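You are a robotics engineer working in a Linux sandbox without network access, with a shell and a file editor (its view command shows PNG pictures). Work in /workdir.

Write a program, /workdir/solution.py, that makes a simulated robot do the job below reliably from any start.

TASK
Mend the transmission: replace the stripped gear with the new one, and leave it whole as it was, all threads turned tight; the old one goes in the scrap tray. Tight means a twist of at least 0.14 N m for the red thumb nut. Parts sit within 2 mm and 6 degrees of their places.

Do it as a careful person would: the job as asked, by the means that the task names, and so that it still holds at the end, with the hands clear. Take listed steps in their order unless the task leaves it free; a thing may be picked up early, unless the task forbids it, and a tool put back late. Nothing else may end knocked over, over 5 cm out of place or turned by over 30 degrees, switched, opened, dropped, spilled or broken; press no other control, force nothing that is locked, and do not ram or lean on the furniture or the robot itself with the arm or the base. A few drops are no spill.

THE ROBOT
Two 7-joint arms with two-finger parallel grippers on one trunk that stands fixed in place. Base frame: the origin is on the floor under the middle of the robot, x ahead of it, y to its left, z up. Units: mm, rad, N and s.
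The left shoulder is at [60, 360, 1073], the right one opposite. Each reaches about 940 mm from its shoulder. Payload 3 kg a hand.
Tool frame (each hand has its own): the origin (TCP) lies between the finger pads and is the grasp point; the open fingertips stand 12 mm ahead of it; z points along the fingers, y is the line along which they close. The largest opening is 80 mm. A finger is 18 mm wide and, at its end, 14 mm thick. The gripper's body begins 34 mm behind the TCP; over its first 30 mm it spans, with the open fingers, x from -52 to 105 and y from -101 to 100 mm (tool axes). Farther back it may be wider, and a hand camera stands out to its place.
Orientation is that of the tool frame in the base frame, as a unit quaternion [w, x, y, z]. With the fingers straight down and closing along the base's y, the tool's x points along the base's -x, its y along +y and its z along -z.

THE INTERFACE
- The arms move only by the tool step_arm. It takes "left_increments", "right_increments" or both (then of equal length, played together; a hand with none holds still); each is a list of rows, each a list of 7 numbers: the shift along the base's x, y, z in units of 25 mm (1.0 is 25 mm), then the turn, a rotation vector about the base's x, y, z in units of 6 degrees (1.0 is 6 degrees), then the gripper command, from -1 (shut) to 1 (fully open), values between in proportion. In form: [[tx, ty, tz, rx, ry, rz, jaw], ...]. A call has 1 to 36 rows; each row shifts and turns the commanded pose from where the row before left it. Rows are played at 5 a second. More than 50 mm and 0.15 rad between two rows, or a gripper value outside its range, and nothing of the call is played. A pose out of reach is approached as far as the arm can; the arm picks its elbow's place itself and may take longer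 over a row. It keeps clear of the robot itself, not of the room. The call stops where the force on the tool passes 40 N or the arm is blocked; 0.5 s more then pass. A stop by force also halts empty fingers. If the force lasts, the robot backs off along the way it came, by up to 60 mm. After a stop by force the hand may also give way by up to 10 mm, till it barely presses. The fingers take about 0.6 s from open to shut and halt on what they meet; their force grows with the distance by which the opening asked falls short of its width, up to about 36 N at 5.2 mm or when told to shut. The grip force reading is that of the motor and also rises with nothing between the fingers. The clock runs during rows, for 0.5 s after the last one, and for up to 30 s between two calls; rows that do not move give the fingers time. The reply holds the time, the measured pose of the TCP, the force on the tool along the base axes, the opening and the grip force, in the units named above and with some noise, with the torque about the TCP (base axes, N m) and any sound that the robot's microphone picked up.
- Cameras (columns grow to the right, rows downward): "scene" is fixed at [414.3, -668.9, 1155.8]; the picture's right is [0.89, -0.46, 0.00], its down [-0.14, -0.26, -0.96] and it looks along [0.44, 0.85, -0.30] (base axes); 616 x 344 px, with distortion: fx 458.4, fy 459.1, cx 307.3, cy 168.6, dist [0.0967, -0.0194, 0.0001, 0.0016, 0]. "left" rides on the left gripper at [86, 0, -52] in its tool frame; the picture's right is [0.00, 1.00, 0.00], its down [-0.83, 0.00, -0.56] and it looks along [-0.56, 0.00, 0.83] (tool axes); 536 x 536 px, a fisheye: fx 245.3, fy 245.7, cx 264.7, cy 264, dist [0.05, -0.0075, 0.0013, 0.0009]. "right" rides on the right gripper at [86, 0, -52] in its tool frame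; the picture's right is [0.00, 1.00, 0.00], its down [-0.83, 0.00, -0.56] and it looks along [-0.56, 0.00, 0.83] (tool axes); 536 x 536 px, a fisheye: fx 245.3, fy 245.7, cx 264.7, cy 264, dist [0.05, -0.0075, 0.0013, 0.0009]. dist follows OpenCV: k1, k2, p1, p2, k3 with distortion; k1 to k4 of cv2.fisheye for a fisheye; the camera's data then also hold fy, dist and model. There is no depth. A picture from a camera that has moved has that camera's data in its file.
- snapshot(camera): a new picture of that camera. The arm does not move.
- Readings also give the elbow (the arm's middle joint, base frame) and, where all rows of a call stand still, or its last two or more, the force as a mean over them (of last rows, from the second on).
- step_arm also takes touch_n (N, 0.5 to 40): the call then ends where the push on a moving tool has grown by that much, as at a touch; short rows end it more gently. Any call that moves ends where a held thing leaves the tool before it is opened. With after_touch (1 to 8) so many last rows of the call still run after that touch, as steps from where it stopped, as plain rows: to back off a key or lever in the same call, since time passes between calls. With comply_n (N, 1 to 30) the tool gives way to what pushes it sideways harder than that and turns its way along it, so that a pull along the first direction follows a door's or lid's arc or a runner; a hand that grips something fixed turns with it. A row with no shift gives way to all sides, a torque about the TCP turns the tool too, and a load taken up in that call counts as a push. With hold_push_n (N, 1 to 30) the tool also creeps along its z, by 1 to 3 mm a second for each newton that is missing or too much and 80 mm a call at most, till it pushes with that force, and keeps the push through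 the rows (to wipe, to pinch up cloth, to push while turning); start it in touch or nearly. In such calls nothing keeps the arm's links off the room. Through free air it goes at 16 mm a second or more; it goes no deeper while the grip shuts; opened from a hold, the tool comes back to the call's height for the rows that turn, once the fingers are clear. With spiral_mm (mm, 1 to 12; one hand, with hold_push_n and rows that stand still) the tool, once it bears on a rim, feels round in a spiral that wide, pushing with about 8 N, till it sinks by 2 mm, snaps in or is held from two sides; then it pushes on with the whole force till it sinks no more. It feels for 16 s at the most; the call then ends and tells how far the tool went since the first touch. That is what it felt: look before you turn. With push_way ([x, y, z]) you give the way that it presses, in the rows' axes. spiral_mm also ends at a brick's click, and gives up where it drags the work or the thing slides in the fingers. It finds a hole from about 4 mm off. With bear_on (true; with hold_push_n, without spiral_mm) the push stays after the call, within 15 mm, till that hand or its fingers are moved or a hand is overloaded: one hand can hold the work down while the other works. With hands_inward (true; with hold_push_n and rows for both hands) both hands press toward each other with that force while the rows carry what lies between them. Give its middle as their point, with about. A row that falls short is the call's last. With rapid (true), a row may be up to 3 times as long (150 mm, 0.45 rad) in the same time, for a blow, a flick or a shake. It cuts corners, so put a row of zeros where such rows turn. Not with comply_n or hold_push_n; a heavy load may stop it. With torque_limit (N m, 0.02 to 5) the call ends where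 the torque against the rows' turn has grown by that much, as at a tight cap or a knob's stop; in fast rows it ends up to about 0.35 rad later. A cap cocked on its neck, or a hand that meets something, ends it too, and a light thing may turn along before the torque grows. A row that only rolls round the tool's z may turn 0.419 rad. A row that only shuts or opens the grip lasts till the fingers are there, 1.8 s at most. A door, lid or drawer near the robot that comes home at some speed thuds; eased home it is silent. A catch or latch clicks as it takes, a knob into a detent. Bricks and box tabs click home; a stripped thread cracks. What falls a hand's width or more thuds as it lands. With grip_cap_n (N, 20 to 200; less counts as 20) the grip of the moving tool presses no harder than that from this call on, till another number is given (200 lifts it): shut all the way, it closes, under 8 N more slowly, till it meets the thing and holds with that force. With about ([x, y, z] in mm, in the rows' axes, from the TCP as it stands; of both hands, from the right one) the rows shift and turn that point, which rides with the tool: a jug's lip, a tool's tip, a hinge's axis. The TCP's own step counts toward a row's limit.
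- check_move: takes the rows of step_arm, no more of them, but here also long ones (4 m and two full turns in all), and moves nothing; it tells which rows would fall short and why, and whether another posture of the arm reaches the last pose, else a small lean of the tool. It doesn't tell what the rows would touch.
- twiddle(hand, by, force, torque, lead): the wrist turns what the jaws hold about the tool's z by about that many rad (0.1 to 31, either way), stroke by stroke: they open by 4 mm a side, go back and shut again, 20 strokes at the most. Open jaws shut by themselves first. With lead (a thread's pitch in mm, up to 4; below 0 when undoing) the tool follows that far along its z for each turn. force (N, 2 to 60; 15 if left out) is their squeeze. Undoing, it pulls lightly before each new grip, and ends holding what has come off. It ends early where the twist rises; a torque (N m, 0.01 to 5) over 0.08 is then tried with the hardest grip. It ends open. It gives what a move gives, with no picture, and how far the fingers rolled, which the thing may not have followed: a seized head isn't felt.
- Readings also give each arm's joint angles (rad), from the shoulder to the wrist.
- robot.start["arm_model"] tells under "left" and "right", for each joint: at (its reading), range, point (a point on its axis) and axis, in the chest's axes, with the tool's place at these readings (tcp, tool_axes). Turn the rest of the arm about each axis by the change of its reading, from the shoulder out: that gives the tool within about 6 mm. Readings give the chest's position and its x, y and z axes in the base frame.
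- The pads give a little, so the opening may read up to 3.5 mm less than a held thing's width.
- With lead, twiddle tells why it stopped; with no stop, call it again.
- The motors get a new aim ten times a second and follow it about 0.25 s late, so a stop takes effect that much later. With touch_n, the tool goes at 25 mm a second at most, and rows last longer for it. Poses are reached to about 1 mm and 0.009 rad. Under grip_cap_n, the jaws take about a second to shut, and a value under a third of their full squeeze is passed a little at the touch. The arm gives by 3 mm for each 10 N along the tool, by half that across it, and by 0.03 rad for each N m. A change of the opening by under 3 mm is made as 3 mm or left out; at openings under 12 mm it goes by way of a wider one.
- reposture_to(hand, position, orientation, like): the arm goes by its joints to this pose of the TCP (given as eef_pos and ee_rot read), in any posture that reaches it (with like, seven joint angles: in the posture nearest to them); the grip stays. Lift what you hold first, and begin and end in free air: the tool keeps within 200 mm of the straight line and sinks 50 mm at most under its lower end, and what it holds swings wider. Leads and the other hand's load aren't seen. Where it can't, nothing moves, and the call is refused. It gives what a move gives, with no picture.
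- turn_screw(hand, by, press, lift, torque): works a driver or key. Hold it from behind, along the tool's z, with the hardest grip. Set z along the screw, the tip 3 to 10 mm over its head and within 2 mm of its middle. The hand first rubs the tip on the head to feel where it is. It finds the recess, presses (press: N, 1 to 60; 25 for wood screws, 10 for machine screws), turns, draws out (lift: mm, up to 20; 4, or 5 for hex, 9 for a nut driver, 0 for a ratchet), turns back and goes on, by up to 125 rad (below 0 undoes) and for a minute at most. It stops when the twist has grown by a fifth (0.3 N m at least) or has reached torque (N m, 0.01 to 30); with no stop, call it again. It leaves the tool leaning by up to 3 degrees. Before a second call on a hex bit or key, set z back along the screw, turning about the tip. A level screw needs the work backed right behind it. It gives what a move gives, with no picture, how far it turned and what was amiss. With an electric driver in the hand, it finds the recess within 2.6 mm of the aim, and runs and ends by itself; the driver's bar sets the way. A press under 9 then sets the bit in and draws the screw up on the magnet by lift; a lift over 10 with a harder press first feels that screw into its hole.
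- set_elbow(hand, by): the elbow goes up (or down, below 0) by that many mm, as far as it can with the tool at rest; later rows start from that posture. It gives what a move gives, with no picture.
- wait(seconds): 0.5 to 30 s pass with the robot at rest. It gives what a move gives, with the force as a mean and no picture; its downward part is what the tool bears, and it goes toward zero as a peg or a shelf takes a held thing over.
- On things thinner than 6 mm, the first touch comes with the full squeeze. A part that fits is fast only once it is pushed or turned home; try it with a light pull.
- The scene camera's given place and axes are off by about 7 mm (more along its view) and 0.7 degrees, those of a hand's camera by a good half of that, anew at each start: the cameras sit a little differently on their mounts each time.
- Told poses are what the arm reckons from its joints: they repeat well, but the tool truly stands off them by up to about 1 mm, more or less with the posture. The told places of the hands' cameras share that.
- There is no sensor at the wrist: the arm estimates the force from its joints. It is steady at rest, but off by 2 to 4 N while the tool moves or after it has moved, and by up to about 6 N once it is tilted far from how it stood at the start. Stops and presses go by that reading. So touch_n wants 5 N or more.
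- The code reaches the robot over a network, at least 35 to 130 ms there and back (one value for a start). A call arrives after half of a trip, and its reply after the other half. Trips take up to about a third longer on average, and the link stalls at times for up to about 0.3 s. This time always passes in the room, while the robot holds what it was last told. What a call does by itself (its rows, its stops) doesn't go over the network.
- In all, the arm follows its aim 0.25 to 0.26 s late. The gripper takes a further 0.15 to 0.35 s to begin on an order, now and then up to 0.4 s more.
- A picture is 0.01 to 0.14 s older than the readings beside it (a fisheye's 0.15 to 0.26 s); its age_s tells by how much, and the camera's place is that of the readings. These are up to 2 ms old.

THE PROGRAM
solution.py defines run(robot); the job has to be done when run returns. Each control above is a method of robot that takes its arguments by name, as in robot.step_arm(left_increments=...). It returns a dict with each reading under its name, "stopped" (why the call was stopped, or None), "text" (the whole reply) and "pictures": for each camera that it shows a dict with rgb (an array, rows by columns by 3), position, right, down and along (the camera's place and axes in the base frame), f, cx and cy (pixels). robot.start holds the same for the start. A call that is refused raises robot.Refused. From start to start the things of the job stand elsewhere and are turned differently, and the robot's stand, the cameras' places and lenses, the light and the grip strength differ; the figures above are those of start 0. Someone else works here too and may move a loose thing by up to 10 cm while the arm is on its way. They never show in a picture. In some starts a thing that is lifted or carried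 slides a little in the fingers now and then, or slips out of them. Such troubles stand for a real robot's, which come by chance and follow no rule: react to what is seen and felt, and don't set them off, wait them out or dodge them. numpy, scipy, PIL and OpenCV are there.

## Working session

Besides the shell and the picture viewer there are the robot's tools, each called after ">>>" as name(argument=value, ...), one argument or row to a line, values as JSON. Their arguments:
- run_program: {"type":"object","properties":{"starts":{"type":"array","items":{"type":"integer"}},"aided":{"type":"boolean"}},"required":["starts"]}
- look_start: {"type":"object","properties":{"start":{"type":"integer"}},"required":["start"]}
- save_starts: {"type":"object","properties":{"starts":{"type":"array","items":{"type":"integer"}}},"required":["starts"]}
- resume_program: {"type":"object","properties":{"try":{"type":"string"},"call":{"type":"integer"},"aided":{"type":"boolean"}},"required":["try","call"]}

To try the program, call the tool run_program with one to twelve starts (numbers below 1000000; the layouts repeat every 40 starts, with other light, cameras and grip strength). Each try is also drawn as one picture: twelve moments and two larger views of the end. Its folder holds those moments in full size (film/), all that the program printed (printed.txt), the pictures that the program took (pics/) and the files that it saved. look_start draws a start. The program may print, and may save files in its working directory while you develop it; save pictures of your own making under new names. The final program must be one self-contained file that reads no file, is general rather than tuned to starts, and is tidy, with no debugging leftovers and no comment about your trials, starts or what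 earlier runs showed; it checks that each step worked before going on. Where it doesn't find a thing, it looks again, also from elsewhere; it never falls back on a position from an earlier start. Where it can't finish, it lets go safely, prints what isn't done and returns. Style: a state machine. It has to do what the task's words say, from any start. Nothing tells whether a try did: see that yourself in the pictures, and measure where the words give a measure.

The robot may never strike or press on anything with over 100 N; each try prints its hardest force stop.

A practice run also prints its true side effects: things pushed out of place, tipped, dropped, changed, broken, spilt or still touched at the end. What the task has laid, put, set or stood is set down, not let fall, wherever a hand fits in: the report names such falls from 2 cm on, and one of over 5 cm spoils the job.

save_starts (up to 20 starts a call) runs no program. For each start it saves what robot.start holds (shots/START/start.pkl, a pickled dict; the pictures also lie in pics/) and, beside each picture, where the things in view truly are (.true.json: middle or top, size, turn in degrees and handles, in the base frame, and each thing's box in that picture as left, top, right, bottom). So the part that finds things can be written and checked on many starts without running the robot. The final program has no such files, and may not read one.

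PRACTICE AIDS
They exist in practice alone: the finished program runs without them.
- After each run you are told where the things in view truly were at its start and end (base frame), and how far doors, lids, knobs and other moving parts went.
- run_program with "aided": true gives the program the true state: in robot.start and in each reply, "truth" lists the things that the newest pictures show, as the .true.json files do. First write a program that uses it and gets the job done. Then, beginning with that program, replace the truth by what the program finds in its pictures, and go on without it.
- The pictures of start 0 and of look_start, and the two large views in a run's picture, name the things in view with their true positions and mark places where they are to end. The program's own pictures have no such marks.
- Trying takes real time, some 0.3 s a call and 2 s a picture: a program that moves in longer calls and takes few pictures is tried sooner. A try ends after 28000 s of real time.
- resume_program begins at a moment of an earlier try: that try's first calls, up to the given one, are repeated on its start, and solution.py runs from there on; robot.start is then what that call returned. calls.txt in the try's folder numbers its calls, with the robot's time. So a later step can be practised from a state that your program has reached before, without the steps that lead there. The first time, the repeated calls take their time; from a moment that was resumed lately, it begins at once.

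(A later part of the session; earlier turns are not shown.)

```bash
cd /workdir; ls; ls dev; wc -l dev/p*.py dev/hook.py; cat dev/build.sh; cat dev/p1_geom.py dev/p2_shapes.py
```

```text
__pycache__
dev
m.jpg
m.png
m1.png
m2.png
m_scene.png
pics
runs
shots
solution.py
start0
tab.py
aided.py
base.py
build.sh
cams.pkl
dims.py
e1.py
e10.py
e11.py
e12.py
e13.py
e14.py
e15.py
e2.py
e3.py
e4.py
e5.py
e6.py
e7.py
e8.py
e9.py
fix0.pkl
hook.py
lib.py
lst.py
mont.py
p1_geom.py
p2_shapes.py
p3_view.py
p4_find.py
p5_hand.py
p6_bench.py
p7_job.py
t1.py
t10.py
t11.py
t12.py
t13.py
t14.py
t15.py
t16.py
t17.py
t2.py
t3.py
t4.py
t5.py
t6.py
t7.py
t8.py
t9.py
v0.py
v1.py
  101 dev/p1_geom.py
  115 dev/p2_shapes.py
  181 dev/p3_view.py
   78 dev/p4_find.py
  199 dev/p5_hand.py
  115 dev/p6_bench.py
  497 dev/p7_job.py
   76 dev/hook.py
 1362 total
#!/bin/bash
cd /workdir/dev
python3 - "$@" <<'P'
import sys,re
parts=[open(f+'.py').read().strip('\n') for f in 'p1_geom p2_shapes p3_view p4_find p5_hand p6_bench p7_job'.split()]
s='\n\n\n'.join(parts)+'\n'
for extra in sys.argv[1:]: s+=open(extra+'.py').read()
open('/workdir/solution.py','w').write(s)
P
python3 -m py_compile /workdir/solution.py; python3 -m pyflakes /workdir/solution.py 2>/dev/null; wc -l /workdir/solution.py
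"""Mends the transmission: swaps the stripped gear for the new one and rebuilds it.

Lengths are in mm and yaws in degrees, in the base frame. A thing's pose is
(x, y, z, yaw), where x, y is its axis and z its underside. A hand's stance is
(x, y, z, yaw, tilt) of its TCP, where the tilt is about the closing line.
"""
from copy import copy
from dataclasses import dataclass
from enum import Enum
from itertools import product

import cv2
import numpy as np
from scipy.ndimage import gaussian_filter1d
from scipy.optimize import least_squares
from scipy.spatial import KDTree
from scipy.spatial.transform import Rotation

UP = np.array([0.0, 0.0, 1.0])
STILL = (0, 0, 0, 0, 0, 0)
FINGERS_DOWN = Rotation.from_quat([0, 1, 0, 0])


# ------------------------------------------------------------------ geometry

def wrap(angle, period=360.0):
    return (angle + period / 2) % period - period / 2


def turned(vectors, yaw):
    """The vectors (2D or 3D), turned about the vertical."""
    vectors = np.asarray(vectors, float)
    c, s = np.cos(np.radians(yaw)), np.sin(np.radians(yaw))
    x, y = vectors[..., 0], vectors[..., 1]
    parts = [c * x - s * y, s * x + c * y]
    if vectors.shape[-1] == 3:
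        parts.append(vectors[..., 2] + 0 * parts[0])
    return np.stack(parts, -1)


def placed(points, pose):
    """A model's points in the base frame, for one pose or an array of poses."""
    pose = np.asarray(pose, float)[..., None, :]
    return turned(points, pose[..., 3]) + pose[..., :3]


def unit(vectors):
    return vectors / (np.linalg.norm(vectors, axis=-1, keepdims=True) + 1e-12)


def gap(a, b):
    """Level distance between two places."""
    return float(np.hypot(a[0] - b[0], a[1] - b[1]))


def outline(discs, step):
    """Points and outward normals round the hull of discs (x, y, r), given anticlockwise."""
    discs = np.array(discs, float)
    if len(discs) == 1:
        count = max(12, round(2 * np.pi * discs[0, 2] / step))
        normals = turned([1, 0], np.arange(count) * 360 / count)
        return discs[0, :2] + discs[0, 2] * normals, normals
    following = np.roll(discs, -1, 0)
    sides = following - discs
    bearings = np.degrees(np.arctan2(sides[:, 1], sides[:, 0])
                          - np.arccos(-sides[:, 2] / np.hypot(sides[:, 0], sides[:, 1])))
    points, normals = [], []
    for here, there, before, bearing in zip(discs, following, np.roll(bearings, 1), bearings):
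        sweep = (bearing - before) % 360
        count = round(np.radians(sweep) * here[2] / step)
        arc = turned([1, 0], before + sweep * (np.arange(count) + 0.5) / max(count, 1))
        normal = turned([1, 0], bearing)
        a, b = here[:2] + here[2] * normal, there[:2] + there[2] * normal
        count = max(1, round(gap(a, b) / step))
        points += [here[:2] + here[2] * arc, a + np.outer((np.arange(count) + 0.5) / count, b - a)]
        normals += [arc, np.tile(normal, (count, 1))]
    return np.concatenate(points), np.concatenate(normals)


def disc(radius, x=0.0, y=0.0):
    return [(x, y, radius)]


def oblong(half_x, half_y, corner, y=0.0):
    return [(i * (half_x - corner), y + j * (half_y - corner), corner)
            for i, j in ((1, -1), (1, 1), (-1, 1), (-1, -1))]


def hexagon(across_flats):
    return [(*turned([across_flats / 3 ** 0.5, 0], angle), 0) for angle in range(0, 360, 60)]


COMPASS = turned([1, 0], np.arange(0, 360, 15))


def outside(points, discs):
    """How far level points lie outside the hull of the discs; negative inside."""
    discs = np.array(discs, float)
    support = (COMPASS @ discs[:, :2].T + discs[:, 2]).max(1)
    return (points[..., :2] @ COMPASS.T - support).max(-1)

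# -------------------------------------------------------------------- things

ANY, PURPLE, RED, GREEN, DARK = (0, 0, 0), (0.6, -1.2, 0.6), (1, -1, 0), (-1, 1, 0), (-0.4, -0.4, -0.2)
FAR, ALL, NEAR = -1, 0, 1


@dataclass
class Edge:
    """A level outline of a thing."""
    discs: list
    z: float
    side: int = ALL      # the side, seen from the camera, on which it shows
    tint: tuple = ANY    # how the colour inside differs from that outside
    step: float = 2.0    # mm between its points
    blur: float = 1.0    # how soft it is, in pixels
    run: float = 1.6     # pixels along it that are averaged to either side


class Shape:
    """A thing's edges, and its body as upright solids (discs, low, high)."""

    def __init__(self, edges, solids, period=360, grain=3.0, clear=False):
        self.solids = solids
        self.opaque = [] if clear else solids
        self.period = period                   # it looks the same when turned by this; 0 if round
        self.grain = grain                     # mm between the places that a search tries
        self.faint = 0.05 if clear else 0.15   # the contrast to be expected of its edges
        outlines = [outline(edge.discs, edge.step) for edge in edges]
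        owner = np.repeat(np.arange(len(edges)), [len(points) for points, _ in outlines])
        z, self.side, self.tints, self.blur, self.run = (
            np.array([getattr(edge, field) for edge in edges], float)[owner]
            for field in ('z', 'side', 'tint', 'blur', 'run'))
        self.points = np.c_[np.concatenate([points for points, _ in outlines]), z]
        self.normals = np.c_[np.concatenate([normals for _, normals in outlines]), 0 * z]
        self.skin = np.array([(*point, level) for discs, low, high in solids
                              for point in outline(discs, 7)[0]
                              for level in np.linspace(low, high, 2 + int((high - low) / 12))])
        self.height = max(high for _, _, high in solids)


BOARD_HALF = (150, 280)
MAT = oblong(*BOARD_HALF, 0)
BOARD = Shape([Edge(MAT, -1, FAR, GREEN, step=10)], [(MAT, -4, 0)])

DECK = [(0, 0, 37.8), (0, -34.3, 23.1)]
DECK_FOOT = [(0, 0, 37.4), (0, -34.3, 22.7)]
BASE = oblong(37.35, 63.45, 11.4, y=1.7)
HOUSING = disc(30.1, y=27.5)
SHAFT_TOP = 98
GEARBOX_SHAPE = Shape(
    [Edge(DECK_FOOT, 50.3, NEAR, PURPLE), Edge(DECK, 53.7, FAR, PURPLE), Edge(BASE, 4, step=3),
     Edge(HOUSING, 49, FAR, DARK, step=3), Edge(HOUSING, 4, NEAR, DARK, step=3),
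     *[Edge(disc(2.5, x, y), 4.7, ALL, DARK) for x in (-30, 30) for y in (-53.3, 57.3)]],
    [(BASE, 0, 4), (HOUSING, 4, 49), (disc(30), 4, 49), (disc(20, y=-33), 4, 49), (DECK, 49, 54),
     (disc(10, y=-33), 54, 74), (disc(19), 62, 66), (disc(3), 66, SHAFT_TOP)])

NUT_SHAPE = Shape(
    [Edge(disc(10.7), 13.6, FAR, RED, step=1.2), Edge(disc(10.55), 4.7, NEAR, RED, step=1.2),
     Edge(disc(3.2), 14, ALL, DARK, step=1.2)],
    [(disc(10.4), 4, 14)], period=0, grain=2)

PLATE_SHAPE = Shape(
    [Edge(disc(18.85), 3, FAR), Edge(disc(18.85), 0, NEAR),
     Edge(disc(9), 12, step=1.5), Edge(disc(3.2), 12, ALL, DARK, step=1.2)],
    [(disc(18.5), 0, 3), (disc(8.6), 3, 12)], period=0, grain=2)

BORE, WEB = hexagon(17.4), hexagon(46)
GEAR_SHAPE = Shape(
    [Edge(disc(27), 8, FAR, blur=2.2, run=3.5), Edge(disc(27.3), 0, NEAR, blur=2.2, run=3.5),
     Edge(BORE, 8, step=1), Edge(BORE, 0, FAR, step=1)],
    [([BORE[i - 1], WEB[i - 1], WEB[i], BORE[i]], 0, 8) for i in range(6)], period=60)

SKIRT = [(0, 0, 33.9), (0, -34.55, 18.25)]
CEILING = [(0, 0, 31.3), (0, -34.55, 15.65)]
HOOD_SHAPE = Shape(
    [Edge(SKIRT, 0, NEAR, run=5), Edge(SKIRT, 28.1, FAR, run=5), Edge(CEILING, 26, NEAR, run=5),
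     Edge(disc(14.35), 26, NEAR, run=4), Edge(disc(16.8), 52.3, FAR, run=4)],
    [(SKIRT, 0, 28), (disc(17), 28, 52.5)], clear=True)

TRAY_SHAPE = Shape(
    [Edge(oblong(55, 55, 8), 23.5, FAR, RED, step=4), Edge(oblong(53, 53, 8), 0.5, NEAR, RED, step=4)],
    [([(*turned((53.5, y), yaw), 1.5) for y in (-51, 51)], 0, 24) for yaw in range(0, 360, 90)],
    period=90, grain=6)
TRAY_FLOOR = 4

PEG_SHAPE = Shape([Edge(disc(5), 20)], [(disc(16), 0, 7), (disc(5), 7, 20)], period=0)
PEG_LEDGE = 7


@dataclass(frozen=True, eq=False)
class Thing:
    name: str
    shape: Shape


@dataclass(frozen=True, eq=False)
class Part(Thing):
    width: float          # across the place where it is gripped
    rise: float           # of that place over its underside
    seat: float           # of its underside over the board, when it is mounted
    entry: float          # likewise, where it meets what guides it there
    lane: tuple           # where it is laid aside: from the shaft, with y toward the other arm
    squeeze: float = 200  # the grip's cap in N


GEARBOX = Thing('transmission', GEARBOX_SHAPE)
TRAY = Thing('scrap tray', TRAY_SHAPE)
PEG = Thing('peg', PEG_SHAPE)
HOOD = Part('hood', HOOD_SHAPE, width=34, rise=45, seat=54, entry=58, lane=(-98, -115), squeeze=25)
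NUT = Part('thumb nut', NUT_SHAPE, width=21, rise=13, seat=86, entry=SHAFT_TOP, lane=(-110, 20))
PLATE = Part('pressure plate', PLATE_SHAPE, width=17, rise=16.5, seat=74, entry=SHAFT_TOP, lane=(-110, 85))
OLD_GEAR = Part('stripped gear', GEAR_SHAPE, width=53.4, rise=13, seat=66, entry=74, lane=(-110, 165))
NEW_GEAR = Part('new gear', GEAR_SHAPE, width=53.4, rise=13, seat=66, entry=74, lane=(-110, 165))
```

```bash
cd /workdir; cat dev/p3_view.py dev/p4_find.py
```

```text
# -------------------------------------------------------------------- vision

class View:
    """A picture of a hand camera, with the places of the camera and of its hand."""

    def __init__(self, picture, tcp, attitude, opening, correction, held=()):
        self.rgb = np.asarray(picture['rgb'], np.float32)
        axes = np.array([picture['right'], picture['down'], picture['along']], float).T
        self.told_axes = Rotation.from_matrix(axes).as_matrix()
        self.told_place = np.array(picture['position'], float)
        self.focal = np.array([picture['f'], picture['fy']])
        self.centre = np.array([picture['cx'], picture['cy']])
        self.lens = np.r_[picture['dist'][::-1], 1.0]
        self.tcp, self.attitude, self.opening, self.held = tcp, attitude, opening, list(held)
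        self.correct(correction)

    def correct(self, correction):
        """Shifts (mm) and turns (degrees) the camera from its told place, in its own axes."""
        self.place = self.told_place + self.told_axes @ correction[:3]
        self.axes = self.told_axes @ Rotation.from_rotvec(correction[3:6], degrees=True).as_matrix()
        return self

    def project(self, points):
        local = (points - self.place) @ self.axes
        radial = np.hypot(local[..., 0], local[..., 1]) + 1e-9
        angle = np.arctan2(radial, local[..., 2])
        scale = angle * np.polyval(self.lens, angle * angle) / radial
        return local[..., :2] * scale[..., None] * self.focal + self.centre

    def at_height(self, pixels, z):
        """Where the pixels' rays meet a level plane."""
        flat = (pixels - self.centre) / self.focal
        radial = np.linalg.norm(flat, axis=-1, keepdims=True) + 1e-9
        angle = radial
        for _ in range(6):
            angle = radial / np.polyval(self.lens, angle * angle)
        rays = np.concatenate([flat * np.sin(angle) / radial, np.cos(angle)], -1) @ self.axes.T
        return self.place + rays * (z - self.place[2]) / np.minimum(rays[..., 2:], -1e-3)

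    def sample(self, pixels, image=None):
        image = self.rgb if image is None else image
        rows = pixels.reshape(-1, pixels.shape[-2], 2).astype(np.float32)
        blocks = [cv2.remap(image, rows[i:i + 30000], None, cv2.INTER_LINEAR)
                  for i in range(0, len(rows), 30000)]
        return np.concatenate(blocks).reshape(pixels.shape[:-1] + image.shape[2:])

    def shows(self, points, things=()):
        """Which points are in the picture and not hidden by the hand or by (shape, pose) things."""
        pixels = self.project(points)
        seen = np.linalg.norm(pixels - self.centre, axis=-1) < 272
        seen &= ((pixels > 6) & (pixels < np.array(self.rgb.shape[1::-1]) - 7)).all(-1)
        to_tool = self.attitude.as_matrix()
        eye = (self.place - self.tcp) @ to_tool
        sight = (points - self.place) @ to_tool + 1e-9
        half = self.opening / 2
        boxes = [((-52, -101, -120), (37, 101, -32))]
        for side in (1, -1):
            boxes += [((-10, side * (half - 0.5), -11), (10, side * (half + 16), 13)),
                      ((-12, side * (half + 5), -36), (12, side * (half + 50), -5))]
        for corners in np.array(boxes, float):
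            a, b = (corners[0] - eye) / sight, (corners[1] - eye) / sight
            enter, leave = np.minimum(a, b).max(-1), np.maximum(a, b).min(-1)
            seen &= (enter > leave) | (enter > 1) | (leave < 0)
        for shape, pose in things:
            local = turned(points - pose[:3], -pose[3])
            sight = turned(self.place - pose[:3], -pose[3]) - local
            slope = sight / np.maximum(sight[..., 2:], 1e-3)
            for discs, low, high in shape.opaque:
                for level in np.linspace(low, high, 2 + int((high - low) / 8)):
                    rise = level - local[..., 2]
                    seen &= (rise < 0.8) | (outside(local + slope * rise[..., None], discs) > 0.3)
        return seen


def contrast(step, brightness, tints):
    """How strongly colour steps across edges (inside less outside) count."""
    tinted = (step * tints).sum(-1)
    plain = np.sqrt((step * step).mean(-1))
    return np.where(tints.any(-1), tinted, plain) / (brightness + 25)


class Trace:
    """The edges of a shape that a view shows when the shape stands about at a pose."""

    def __init__(self, view, shape, pose, others=()):
        self.view = view
        points = placed(shape.points, pose)
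        facing = (turned(shape.normals, pose[3]) * unit(view.place - points)).sum(1)
        turned_out = (shape.side * facing > 0.05) | (shape.side == 0)
        keep = turned_out & view.shows(points, [(shape, np.asarray(pose, float)), *others])
        self.index = np.flatnonzero(keep)
        self.points, self.normals = shape.points[self.index], shape.normals[self.index]
        self.tints, self.blur, self.run = shape.tints[self.index], shape.blur[self.index], shape.run[self.index]
        self.faint = shape.faint
        self.share = len(self.index) / np.count_nonzero(turned_out)
        self.found = self.across = self.strength = None

    def frame(self, pose):
        """The edges' pixels, with unit steps across (outward) and along them."""
        points = placed(self.points, pose)
        normals = turned(self.normals, pose[3])
        pixels = self.view.project(points)
        along = unit(self.view.project(points + 0.3 * np.cross(UP, normals)) - pixels)
        across = along[:, ::-1] * (-1, 1)
        outward = self.view.project(points + 0.3 * normals) - pixels
        return pixels, across * np.sign((outward * across).sum(1))[:, None], along

    def measure(self, pose, reach):
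        """Looks for each edge up to reach pixels to either side of where the pose puts it."""
        if not len(self.index):
            self.found, self.across, self.strength = np.zeros((0, 2)), np.zeros((0, 2)), np.zeros(0)
            return
        pixels, across, along = self.frame(pose)
        offsets = np.arange(-reach - 4, reach + 4.1, 0.5)
        lines = pixels + offsets[:, None, None] * across
        profile = np.mean([self.view.sample(lines + k * self.run[:, None] * along)
                           for k in np.linspace(-1, 1, 7)], 0)
        step = np.empty_like(profile)
        for blur in np.unique(self.blur):
            chosen = self.blur == blur
            step[:, chosen] = -5 * blur * gaussian_filter1d(profile[:, chosen], 1.8 * blur, 0, 1)
        score = contrast(step, profile.mean((0, 2)), self.tints)
        peaks = (score[1:-1] >= score[:-2]) & (score[1:-1] >= score[2:])
        nearness = np.clip(1 - 0.5 * (offsets[1:-1] / reach) ** 2, 0, 1) * (abs(offsets[1:-1]) <= reach)
        merit = np.where(peaks, score[1:-1], 0) * nearness[:, None]
        best, each = merit.argmax(0) + 1, np.arange(len(pixels))
        a, b, c = score[best - 1, each], score[best, each], score[best + 1, each]
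        shift = offsets[best] + np.clip(0.25 * (a - c) / np.minimum(a - 2 * b + c, -1e-9), -0.5, 0.5)
        self.found, self.across = pixels + shift[:, None] * across, across
        self.strength = np.where(merit.max(0) > 0, np.clip(1.9 * b / self.faint - 0.25, 0, 1), 0)

    def misses(self, pose):
        """How many pixels the measured edges lie from the shape's."""
        pixels = self.view.project(placed(self.points, pose))
        return ((self.found - pixels) * self.across).sum(1) / self.blur

    def residuals(self, pose):
        misses = self.misses(pose)
        return np.sign(misses) * np.sqrt(self.strength * np.log1p((misses / 0.6) ** 2))


def fit(views, shape, pose, spread, others=(), reaches=(4, 2.5, 2)):
    """Refines a pose that is known to within spread. Gives it and the share of edges that agree."""
    start = pose = np.array(pose, float)
    for reach in reaches:
        traces = [Trace(view, shape, pose, others) for view in views]
        if sum(len(trace.index) for trace in traces) < 12:
            return start, 0.0
        for trace in traces:
            trace.measure(pose, reach)
        pose = least_squares(
            lambda p: np.concatenate([t.residuals(p) for t in traces] + [(p - start) / spread]),
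            pose, max_nfev=15).x
    agree = np.concatenate([(abs(t.misses(pose)) < 0.8) & (t.strength > 0.15) for t in traces])
    return pose, float(agree.mean())


def calibrate(views, board):
    """Finds the camera's correction, and the board's place, from the board's edges in the views."""
    def unpack(values):
        return values[:6], np.array([values[6], values[7], board[2], values[8]])

    def residuals(values):
        correction, pose = unpack(values)
        for view in views:
            view.correct(correction)
        return np.concatenate([t.residuals(pose) for t in traces] + [correction / ([4] * 3 + [0.08] * 3)])

    values = np.r_[np.zeros(6), board[0], board[1], board[3]]
    for reach in (16, 6, 3):
        correction, pose = unpack(values)
        traces = [Trace(view.correct(correction), BOARD, pose) for view in views]
        for trace in traces:
            trace.measure(pose, reach)
            trace.blur = trace.blur * reach / 3
        values = least_squares(residuals, values, max_nfev=30).x
    correction, pose = unpack(values)
    misses = residuals(values)[:-6]
    strong = np.concatenate([t.strength for t in traces]) > 0.3
    return correction, pose, float(np.mean(strong & (abs(misses) < 1)))
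def rate(view, shape, poses, width):
    """A rough measure of how well the picture bears out the shape at each of the poses."""
    scale = view.focal[0] / np.linalg.norm(poses[:, :3] - view.place, axis=1).mean()
    image = cv2.GaussianBlur(view.rgb, (0, 0), max(0.8, 0.45 * width * scale))
    some = np.linspace(0, len(shape.points) - 1, min(len(shape.points), 110)).astype(int)
    side, rates = shape.side[some], []
    for block in np.array_split(poses, 1 + len(poses) // 1500):
        points = placed(shape.points[some], block)
        normals = turned(shape.normals[some], block[:, 3:])
        shown = (side == 0) | (side * ((view.place - points) * normals).sum(-1) > 0)
        inner = view.sample(view.project(points - width * normals), image)
        outer = view.sample(view.project(points + width * normals), image)
        steps = contrast(inner - outer, (inner + outer).mean(-1) / 2, shape.tints[some])
        rates.append((np.tanh(steps / shape.faint) * shown).sum(1) / shown.sum(1))
    return np.concatenate(rates)


def candidates(view, shape, guess, radius, swing, step, count, others=None):
    """The best rated poses on a grid round the guess, well apart from each other."""
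    line = np.arange(-(radius // step), radius // step + 1) * step
    shifts = np.stack(np.meshgrid(line, line, 0), -1).reshape(-1, 3)
    places = guess[:3] + shifts[np.linalg.norm(shifts, axis=1) <= radius]
    if others is not None:
        places = places[view.shows(places + shape.height * UP, others)]
    turn = min(3 * step, 12)
    turns = min(swing, shape.period / 2) // turn
    poses = np.concatenate([np.c_[places, np.full(len(places), guess[3] + k * turn)]
                            for k in np.arange(-turns, turns + 1)])
    if not len(poses):
        return []
    rates, best = rate(view, shape, poses, 0.6 * step), []
    while len(best) < count and rates.max() > 0:
        best.append(poses[rates.argmax()])
        near = np.hypot(*(poses - best[-1])[:, :2].T) < 3 * step
        rates[near & (abs(poses[:, 3] - best[-1][3]) <= (turn / 2 if others is None else 360))] = 0
    return best


def find(view, shape, guess, radius, swing, others=(), slack=0.3):
    """Fits of the shape within radius, swing and slack (in height) of the guess, the best first."""
    guess, grain = np.array(guess, float), shape.grain
    if radius <= 2 * grain:
        starts = [guess, *candidates(view, shape, guess, radius, swing, grain / 2, 4 if shape.period else 1)]
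    else:
        rough = candidates(view, shape, guess, radius, swing, grain, 3 + radius // 40, others)
        starts = [start for pose in rough
                  for start in candidates(view, shape, pose, 2 * grain, min(swing, 30), grain / 2, 1)]
    spread = [3, 3, slack, 5 if shape.period else 0.01]
    return sorted((fit([view], shape, start, spread, others) for start in starts), key=lambda f: -f[1])


def is_brass(view, gear):
    face = outline(disc(16), 4)[0]
    pixels = view.project(gear[:3] + np.c_[face, np.full(len(face), GEAR_SHAPE.height)])
    red, _, blue = np.median(view.sample(pixels), 0)
    return red - blue > 0.22 * (red + blue)


def sight_board(view):
    """The rough pose of the green board, if any of it shows, and whether all of it does."""
    red, green, _ = cv2.GaussianBlur(view.rgb, (0, 0), 2).transpose(2, 0, 1)
    greenness = np.where(green > 25, (green - red) / (green + red + 1), -1)
    level = np.percentile(greenness, 99)
    mask = greenness > max(level - 0.05, np.median(greenness[green > 25]) + 0.04)
    count, labels, stats, _ = cv2.connectedComponentsWithStats(
        cv2.morphologyEx(mask.astype(np.uint8), cv2.MORPH_OPEN, np.ones((3, 3))))
    if count < 2 or stats[1:, cv2.CC_STAT_AREA].max() < 1500:
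        return None, False
    pixels = np.argwhere(labels == 1 + stats[1:, cv2.CC_STAT_AREA].argmax())[:, ::-1]
    depth = 300.0
    flat = (view.at_height(pixels, view.place[2] - depth) - view.place)[:, :2]
    middle, sides, yaw = cv2.minAreaRect(flat.astype(np.float32))
    scale = 2 * BOARD_HALF[0] / min(sides)
    pose = np.r_[view.place + scale * np.r_[middle, -depth], wrap(yaw + 90 * (sides[0] > sides[1]), 180)]
    if abs(scale * max(sides) / (2 * BOARD_HALF[1]) - 1) > 0.1:
        return pose, False
    pose, agreement = fit([view], BOARD, pose, [20, 20, 20, 3], reaches=(10, 6, 4, 3))
    return pose, agreement > 0.5
```

```bash
cd /workdir; cat dev/p5_hand.py dev/p6_bench.py
```

```text
# ---------------------------------------------------------------------- hands

class Setback(Exception):
    """A step has not worked. It may be tried again."""


class Dropped(Setback):
    """The held part has left the fingers."""


def stance_at(point, yaw=0.0, tilt=0.0):
    return np.array([*point[:3], yaw, tilt], float)


def raised(stance, by):
    return stance + (0, 0, by, 0, 0)


def at_level(stance, z):
    return raised(stance, z - stance[2])


def attitude_of(stances):
    return Rotation.from_euler('ZY', np.asarray(stances)[..., 3:], degrees=True) * FINGERS_DOWN


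def clearance(stance, opening, points, floor):
    """How far the hand, with its fingers at this opening, keeps from the points and the floor."""
    attitude, half = attitude_of(stance).as_matrix(), opening / 2
    boxes = np.array([((-9, -half - 15, -12), (9, half + 15, 12)),
                      ((-15, -half - 26, -34), (15, half + 26, -12)),
                      ((-52, -101, -64), (105, 101, -34)),
                      ((-60, -105, -200), (115, 105, -64))], float)
    local = (points - stance[:3]) @ attitude
    beyond = np.maximum(boxes[:, :1] - local, local - boxes[:, 1:])
    lowest = stance[2] + np.minimum(boxes[2:, 0] * attitude[2], boxes[2:, 1] * attitude[2]).sum(1).min()
    return min(np.linalg.norm(np.maximum(beyond, 0), axis=-1).min(initial=np.inf), 2 * (lowest - floor))


class Link:
    """The robot, with its newest readings and the sounds that it has heard."""

    def __init__(self, robot):
        self.robot, self.reply, self.sounds = robot, robot.start, ''

    def call(self, control, **arguments):
        try:
            reply = getattr(self.robot, control)(**arguments)
        except self.robot.Refused as refusal:
            raise Setback(f'{control} was refused: {refusal}') from None
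        self.reply = {**self.reply, **reply}
        self.sounds += str(reply.get('heard') or '')
        return reply


class Hand:
    """One arm with its gripper and camera."""

    def __init__(self, link, side):
        self.link, self.side = link, side
        self.inward = 1 if side == 'right' else -1
        model = link.robot.start['arm_model'][side]
        self.shoulder = np.array(link.robot.start['chest position']) + model['point'][0]
        self.roll_range = np.degrees(model['range'][6])
        self.rest = stance_at(self.shoulder + (370, 80 * self.inward, 0))
        self.jaw = 1.0
        self.correction, self.calibrated = np.zeros(6), False
        self.load, self.load_rise, self.load_turn = None, 0.0, 0.0
        self.view = None

    def read(self, name):
        return np.array(self.link.reply[f'{self.side}_{name}'], float)

    @property
    def position(self):
        return self.read('eef_pos')

    @property
    def attitude(self):
        return Rotation.from_quat(np.roll(self.read('ee_rot'), -1))

    @property
    def opening(self):
        return float(self.read('gripper_width'))

    @property
    def stance(self):
        yaw, tilt, _ = (self.attitude * FINGERS_DOWN.inv()).as_euler('ZYX', degrees=True)
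        about = self.bearing(self.position) - self.inward * np.degrees(self.read('joint angles')[6])
        return stance_at(self.position, about + wrap(yaw - about), tilt)

    @property
    def load_pose(self):
        return self.stance[:4] + (0, 0, -self.load_rise, self.load_turn)

    def bearing(self, point):
        return np.degrees(np.arctan2(point[1] - self.shoulder[1], point[0] - self.shoulder[0]))

    def yaw_range(self, point):
        low, high = sorted(self.bearing(point) - self.inward * self.roll_range)
        return low + 25, high - 25

    def reaches(self, stance):
        along = attitude_of(stance).apply(UP)
        wrist = stance[:3] - 207 * along - self.shoulder
        stretch = np.hypot(wrist @ along, np.linalg.norm(np.cross(wrist, along)) - 88)
        low, high = self.yaw_range(stance)
        return 300 < stretch < 715 and low <= stance[3] <= high

    def toward(self, point):
        """The upright stance nearest to a point that is well within reach."""
        way = np.asarray(point[:2]) - self.shoulder[:2]
        return stance_at([*(self.shoulder[:2] + unit(way) * np.clip(np.hypot(*way), 430, 770)), point[2]])

    def picture(self, reply):
        held = [(self.load.shape, self.load_pose)] if self.load else []
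        return View(reply['pictures'][self.side], self.position, self.attitude, self.opening,
                    self.correction, held)

    def look(self):
        self.link.call('wait', seconds=0.5)
        self.check_load()
        self.view = self.picture(self.link.call('snapshot', camera=self.side))
        return self.view

    def check_load(self, stopped=''):
        if self.load and ('left the tool' in stopped or self.opening < self.load.width - 4):
            raise Dropped(f'the {self.load.name} has slipped out of the fingers')

    def play(self, steps, **options):
        """Plays steps of mm and degrees, and tells why they were stopped, if they were."""
        rows = [[*map(float, np.divide(step, (25, 25, 25, 6, 6, 6))), self.jaw] for step in steps]
        for first in range(0, len(rows), 36):
            reply = self.link.call('step_arm', **{f'{self.side}_increments': rows[first:first + 36]}, **options)
            self.check_load(reply['stopped'] or '')
            if reply['stopped']:
                return reply['stopped']
        return None

    def head_for(self, goal, pace, **options):
        here = self.stance
        count = int(max(np.linalg.norm((goal - here)[:3]) / pace, abs(goal - here)[3:].sum() / 7)) + 1
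        path = np.linspace(here, goal, count + 1)
        attitudes = Rotation.concatenate([self.attitude, attitude_of(path[1:])])
        turns = (attitudes[1:] * attitudes[:-1].inv()).as_rotvec(degrees=True)
        return self.play(np.c_[np.diff(path[:, :3], axis=0), turns], **options)

    def move(self, goal, pace=25, **options):
        """Goes through free air to a stance."""
        for _ in range(3):
            stopped = self.head_for(goal, pace, **options)
            if stopped:
                raise Setback(f'the {self.side} hand has met something')
            if abs(self.stance - goal).max() < 3:
                return
        raise Setback(f'the {self.side} hand falls short of its aim')

    def settle(self, goal):
        for _ in range(3):
            if (abs(self.stance - goal) < (0.2, 0.2, 0.4, 0.5, 0.5)).all():
                return
            self.move(goal, 8)

    def rise(self, z):
        if self.position[2] < z - 2:
            self.move(at_level(self.stance, z), 15)

    def travel(self, goal, safe_z):
        """Goes to a stance at or above the safe height."""
        self.rise(safe_z)
        self.move(at_level(goal, max(goal[2], safe_z)), 20 if self.load else 35)

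    def feel_down(self, goal, force, pace=2):
        """Sinks toward a stance till it touches, and tells whether it did."""
        return bool(self.head_for(goal, pace, touch_n=force))

    def press(self, force, steps, **options):
        """Plays steps while pushing along the fingers."""
        return self.play(steps, hold_push_n=force, **options)

    def ease(self, force):
        """Takes back the depth that a push has left in the commanded pose."""
        self.play([(0, 0, 0.2 * force, 0, 0, 0)] * 3)

    def open(self, opening):
        self.load, self.jaw = None, min(opening, 80) / 40 - 1
        self.play([STILL])

    def shut(self, squeeze=200):
        self.jaw = -1.0
        self.play([STILL] * 2, grip_cap_n=squeeze)

    def twiddle(self, **arguments):
        self.load = None
        reply = self.link.call('twiddle', hand=self.side, **arguments)
        self.jaw = min(self.opening, 80) / 40 - 1
        return reply['stopped']


# ---------------------------------------------------------------------- bench

class Bench:
    """What is known of the things on the repair board."""

    def __init__(self, board):
        self.board = board
        self.places = {}   # the poses of the things that stand or lie by themselves
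        self.mounted = {part: part.seat for part in (OLD_GEAR, PLATE, NUT, HOOD)}

    @property
    def level(self):
        return self.board[2]

    def pose(self, thing):
        if thing in self.mounted:
            return self.places[GEARBOX] + (0, 0, self.mounted[thing], 0)
        return self.places[thing]

    def shape(self, thing):
        """A thing's shape; that of the transmission takes in the mounted parts."""
        shape = copy(thing.shape)
        for part, height in self.mounted.items() if thing is GEARBOX else ():
            shape.opaque = shape.opaque + [(discs, low + height, high + height)
                                           for discs, low, high in part.shape.opaque]
            shape.skin = np.r_[shape.skin, part.shape.skin + height * UP]
            shape.height = max(shape.height, height + part.shape.height)
        return shape

    def others(self, thing):
        return [(self.shape(other), pose) for other, pose in self.places.items() if other is not thing]

    def obstacles(self, but=None):
        return np.concatenate([placed(shape.skin, pose) for shape, pose in self.others(but)])

    def off_board(self, points):
        return outside(turned(points[..., :2] - self.board[:2], -self.board[3]), MAT)

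    def in_tray(self, point):
        tray = self.places.get(TRAY)
        return tray is not None and abs(turned(point[:2] - tray[:2], -tray[3])).max() < 45

    def support(self, thing, pose):
        """The height of what a thing lies on at a place."""
        if thing is NEW_GEAR and PEG not in self.places and pose[2] > self.level + PEG_LEDGE / 2:
            self.places[PEG] = np.r_[pose[:2], self.level, 0]
        if thing is NEW_GEAR and PEG in self.places and gap(pose, self.places[PEG]) < 12:
            return self.level + PEG_LEDGE
        if isinstance(thing, Part) and self.in_tray(pose):
            return self.level + TRAY_FLOOR
        return self.level - 4 * (self.off_board(pose) > 0)

    def believes(self, view, thing, pose, agreement, others):
        if agreement * Trace(view, self.shape(thing), pose, others).share ** 0.5 < 0.55:
            return False
        return thing not in (OLD_GEAR, NEW_GEAR) or is_brass(view, pose) == (thing is OLD_GEAR)

    def search(self, view, thing, guess, radius, swing):
        """Notes the pose of a thing that shows near the guess, and tells whether it does."""
        shape, others = self.shape(thing), self.others(thing) + view.held
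        wide = radius > 2 * shape.grain
        for pose, agreement in find(view, shape, guess, radius, swing, others, 4 if wide else 0.3):
            if self.off_board(pose) > 120 or not self.believes(view, thing, pose, agreement, others):
                continue
            if wide:
                sight = pose[:3] + shape.height / 2 * UP - view.place
                pose[:3] += sight * (self.support(thing, pose) - pose[2]) / sight[2]
                if self.search(view, thing, pose, 2 * shape.grain, 30):
                    return True
            else:
                self.places[thing] = np.r_[pose[:2], guess[2], wrap(pose[3])]
                return True
        return False

    def height_on_shaft(self, view, part):
        """How high over the board a part sits on the shaft, or None if it is not seen there."""
        base = self.places[GEARBOX]
        poses = base + np.outer(part.seat + np.arange(-1, 14), (0, 0, 1, 0))
        start = poses[rate(view, part.shape, poses, 0.8).argmax()]
        pose, agreement = fit([view], part.shape, start, [0.1, 0.1, 3, 5 if part.shape.period else 0.01])
        return pose[2] - self.level if agreement > 0.45 else None

    def update(self, view, thing, radius=130):
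        """Finds a thing again: where it was, or round there, or fallen back on the shaft."""
        if thing in self.mounted:
            thing = GEARBOX
        last = self.places[thing]
        if (self.search(view, thing, last, 2 * thing.shape.grain, 30 if isinstance(thing, Part) else 0)
                or self.search(view, thing, last, radius, 180 if radius > 130 else 40)):
            return True
        height = self.height_on_shaft(view, thing) if isinstance(thing, Part) else None
        if height is not None:
            self.mounted[thing] = height
            del self.places[thing]
        return height is not None

    def review(self, view):
        """Looks for the things that should show well but are no longer where they were."""
        for thing, pose in list(self.places.items()):
            shape, others = self.shape(thing), self.others(thing) + view.held
            if thing is PEG or gap(pose, view.place) > 220 or Trace(view, shape, pose, others).share < 0.5:
                continue
            if fit([view], shape, pose, [3, 3, 1, 3], others)[1] < 0.45:
                self.search(view, thing, pose, 130, 40)

    def free_spots(self, wish, radius):
        """Places on the board with this much room round them, the nearest to the wish first."""
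        line = np.arange(-300, 301, 12)
        spots = wish[:2] + np.stack(np.meshgrid(line, line), -1).reshape(-1, 2)
        spots = spots[self.off_board(spots) < -35]
        spots = spots[KDTree(self.obstacles()[:, :2]).query(spots)[0] > radius]
        spots = [np.r_[spot, self.level] for spot in spots if not self.in_tray(spot)]
        return sorted(spots, key=lambda spot: gap(spot, wish))
```

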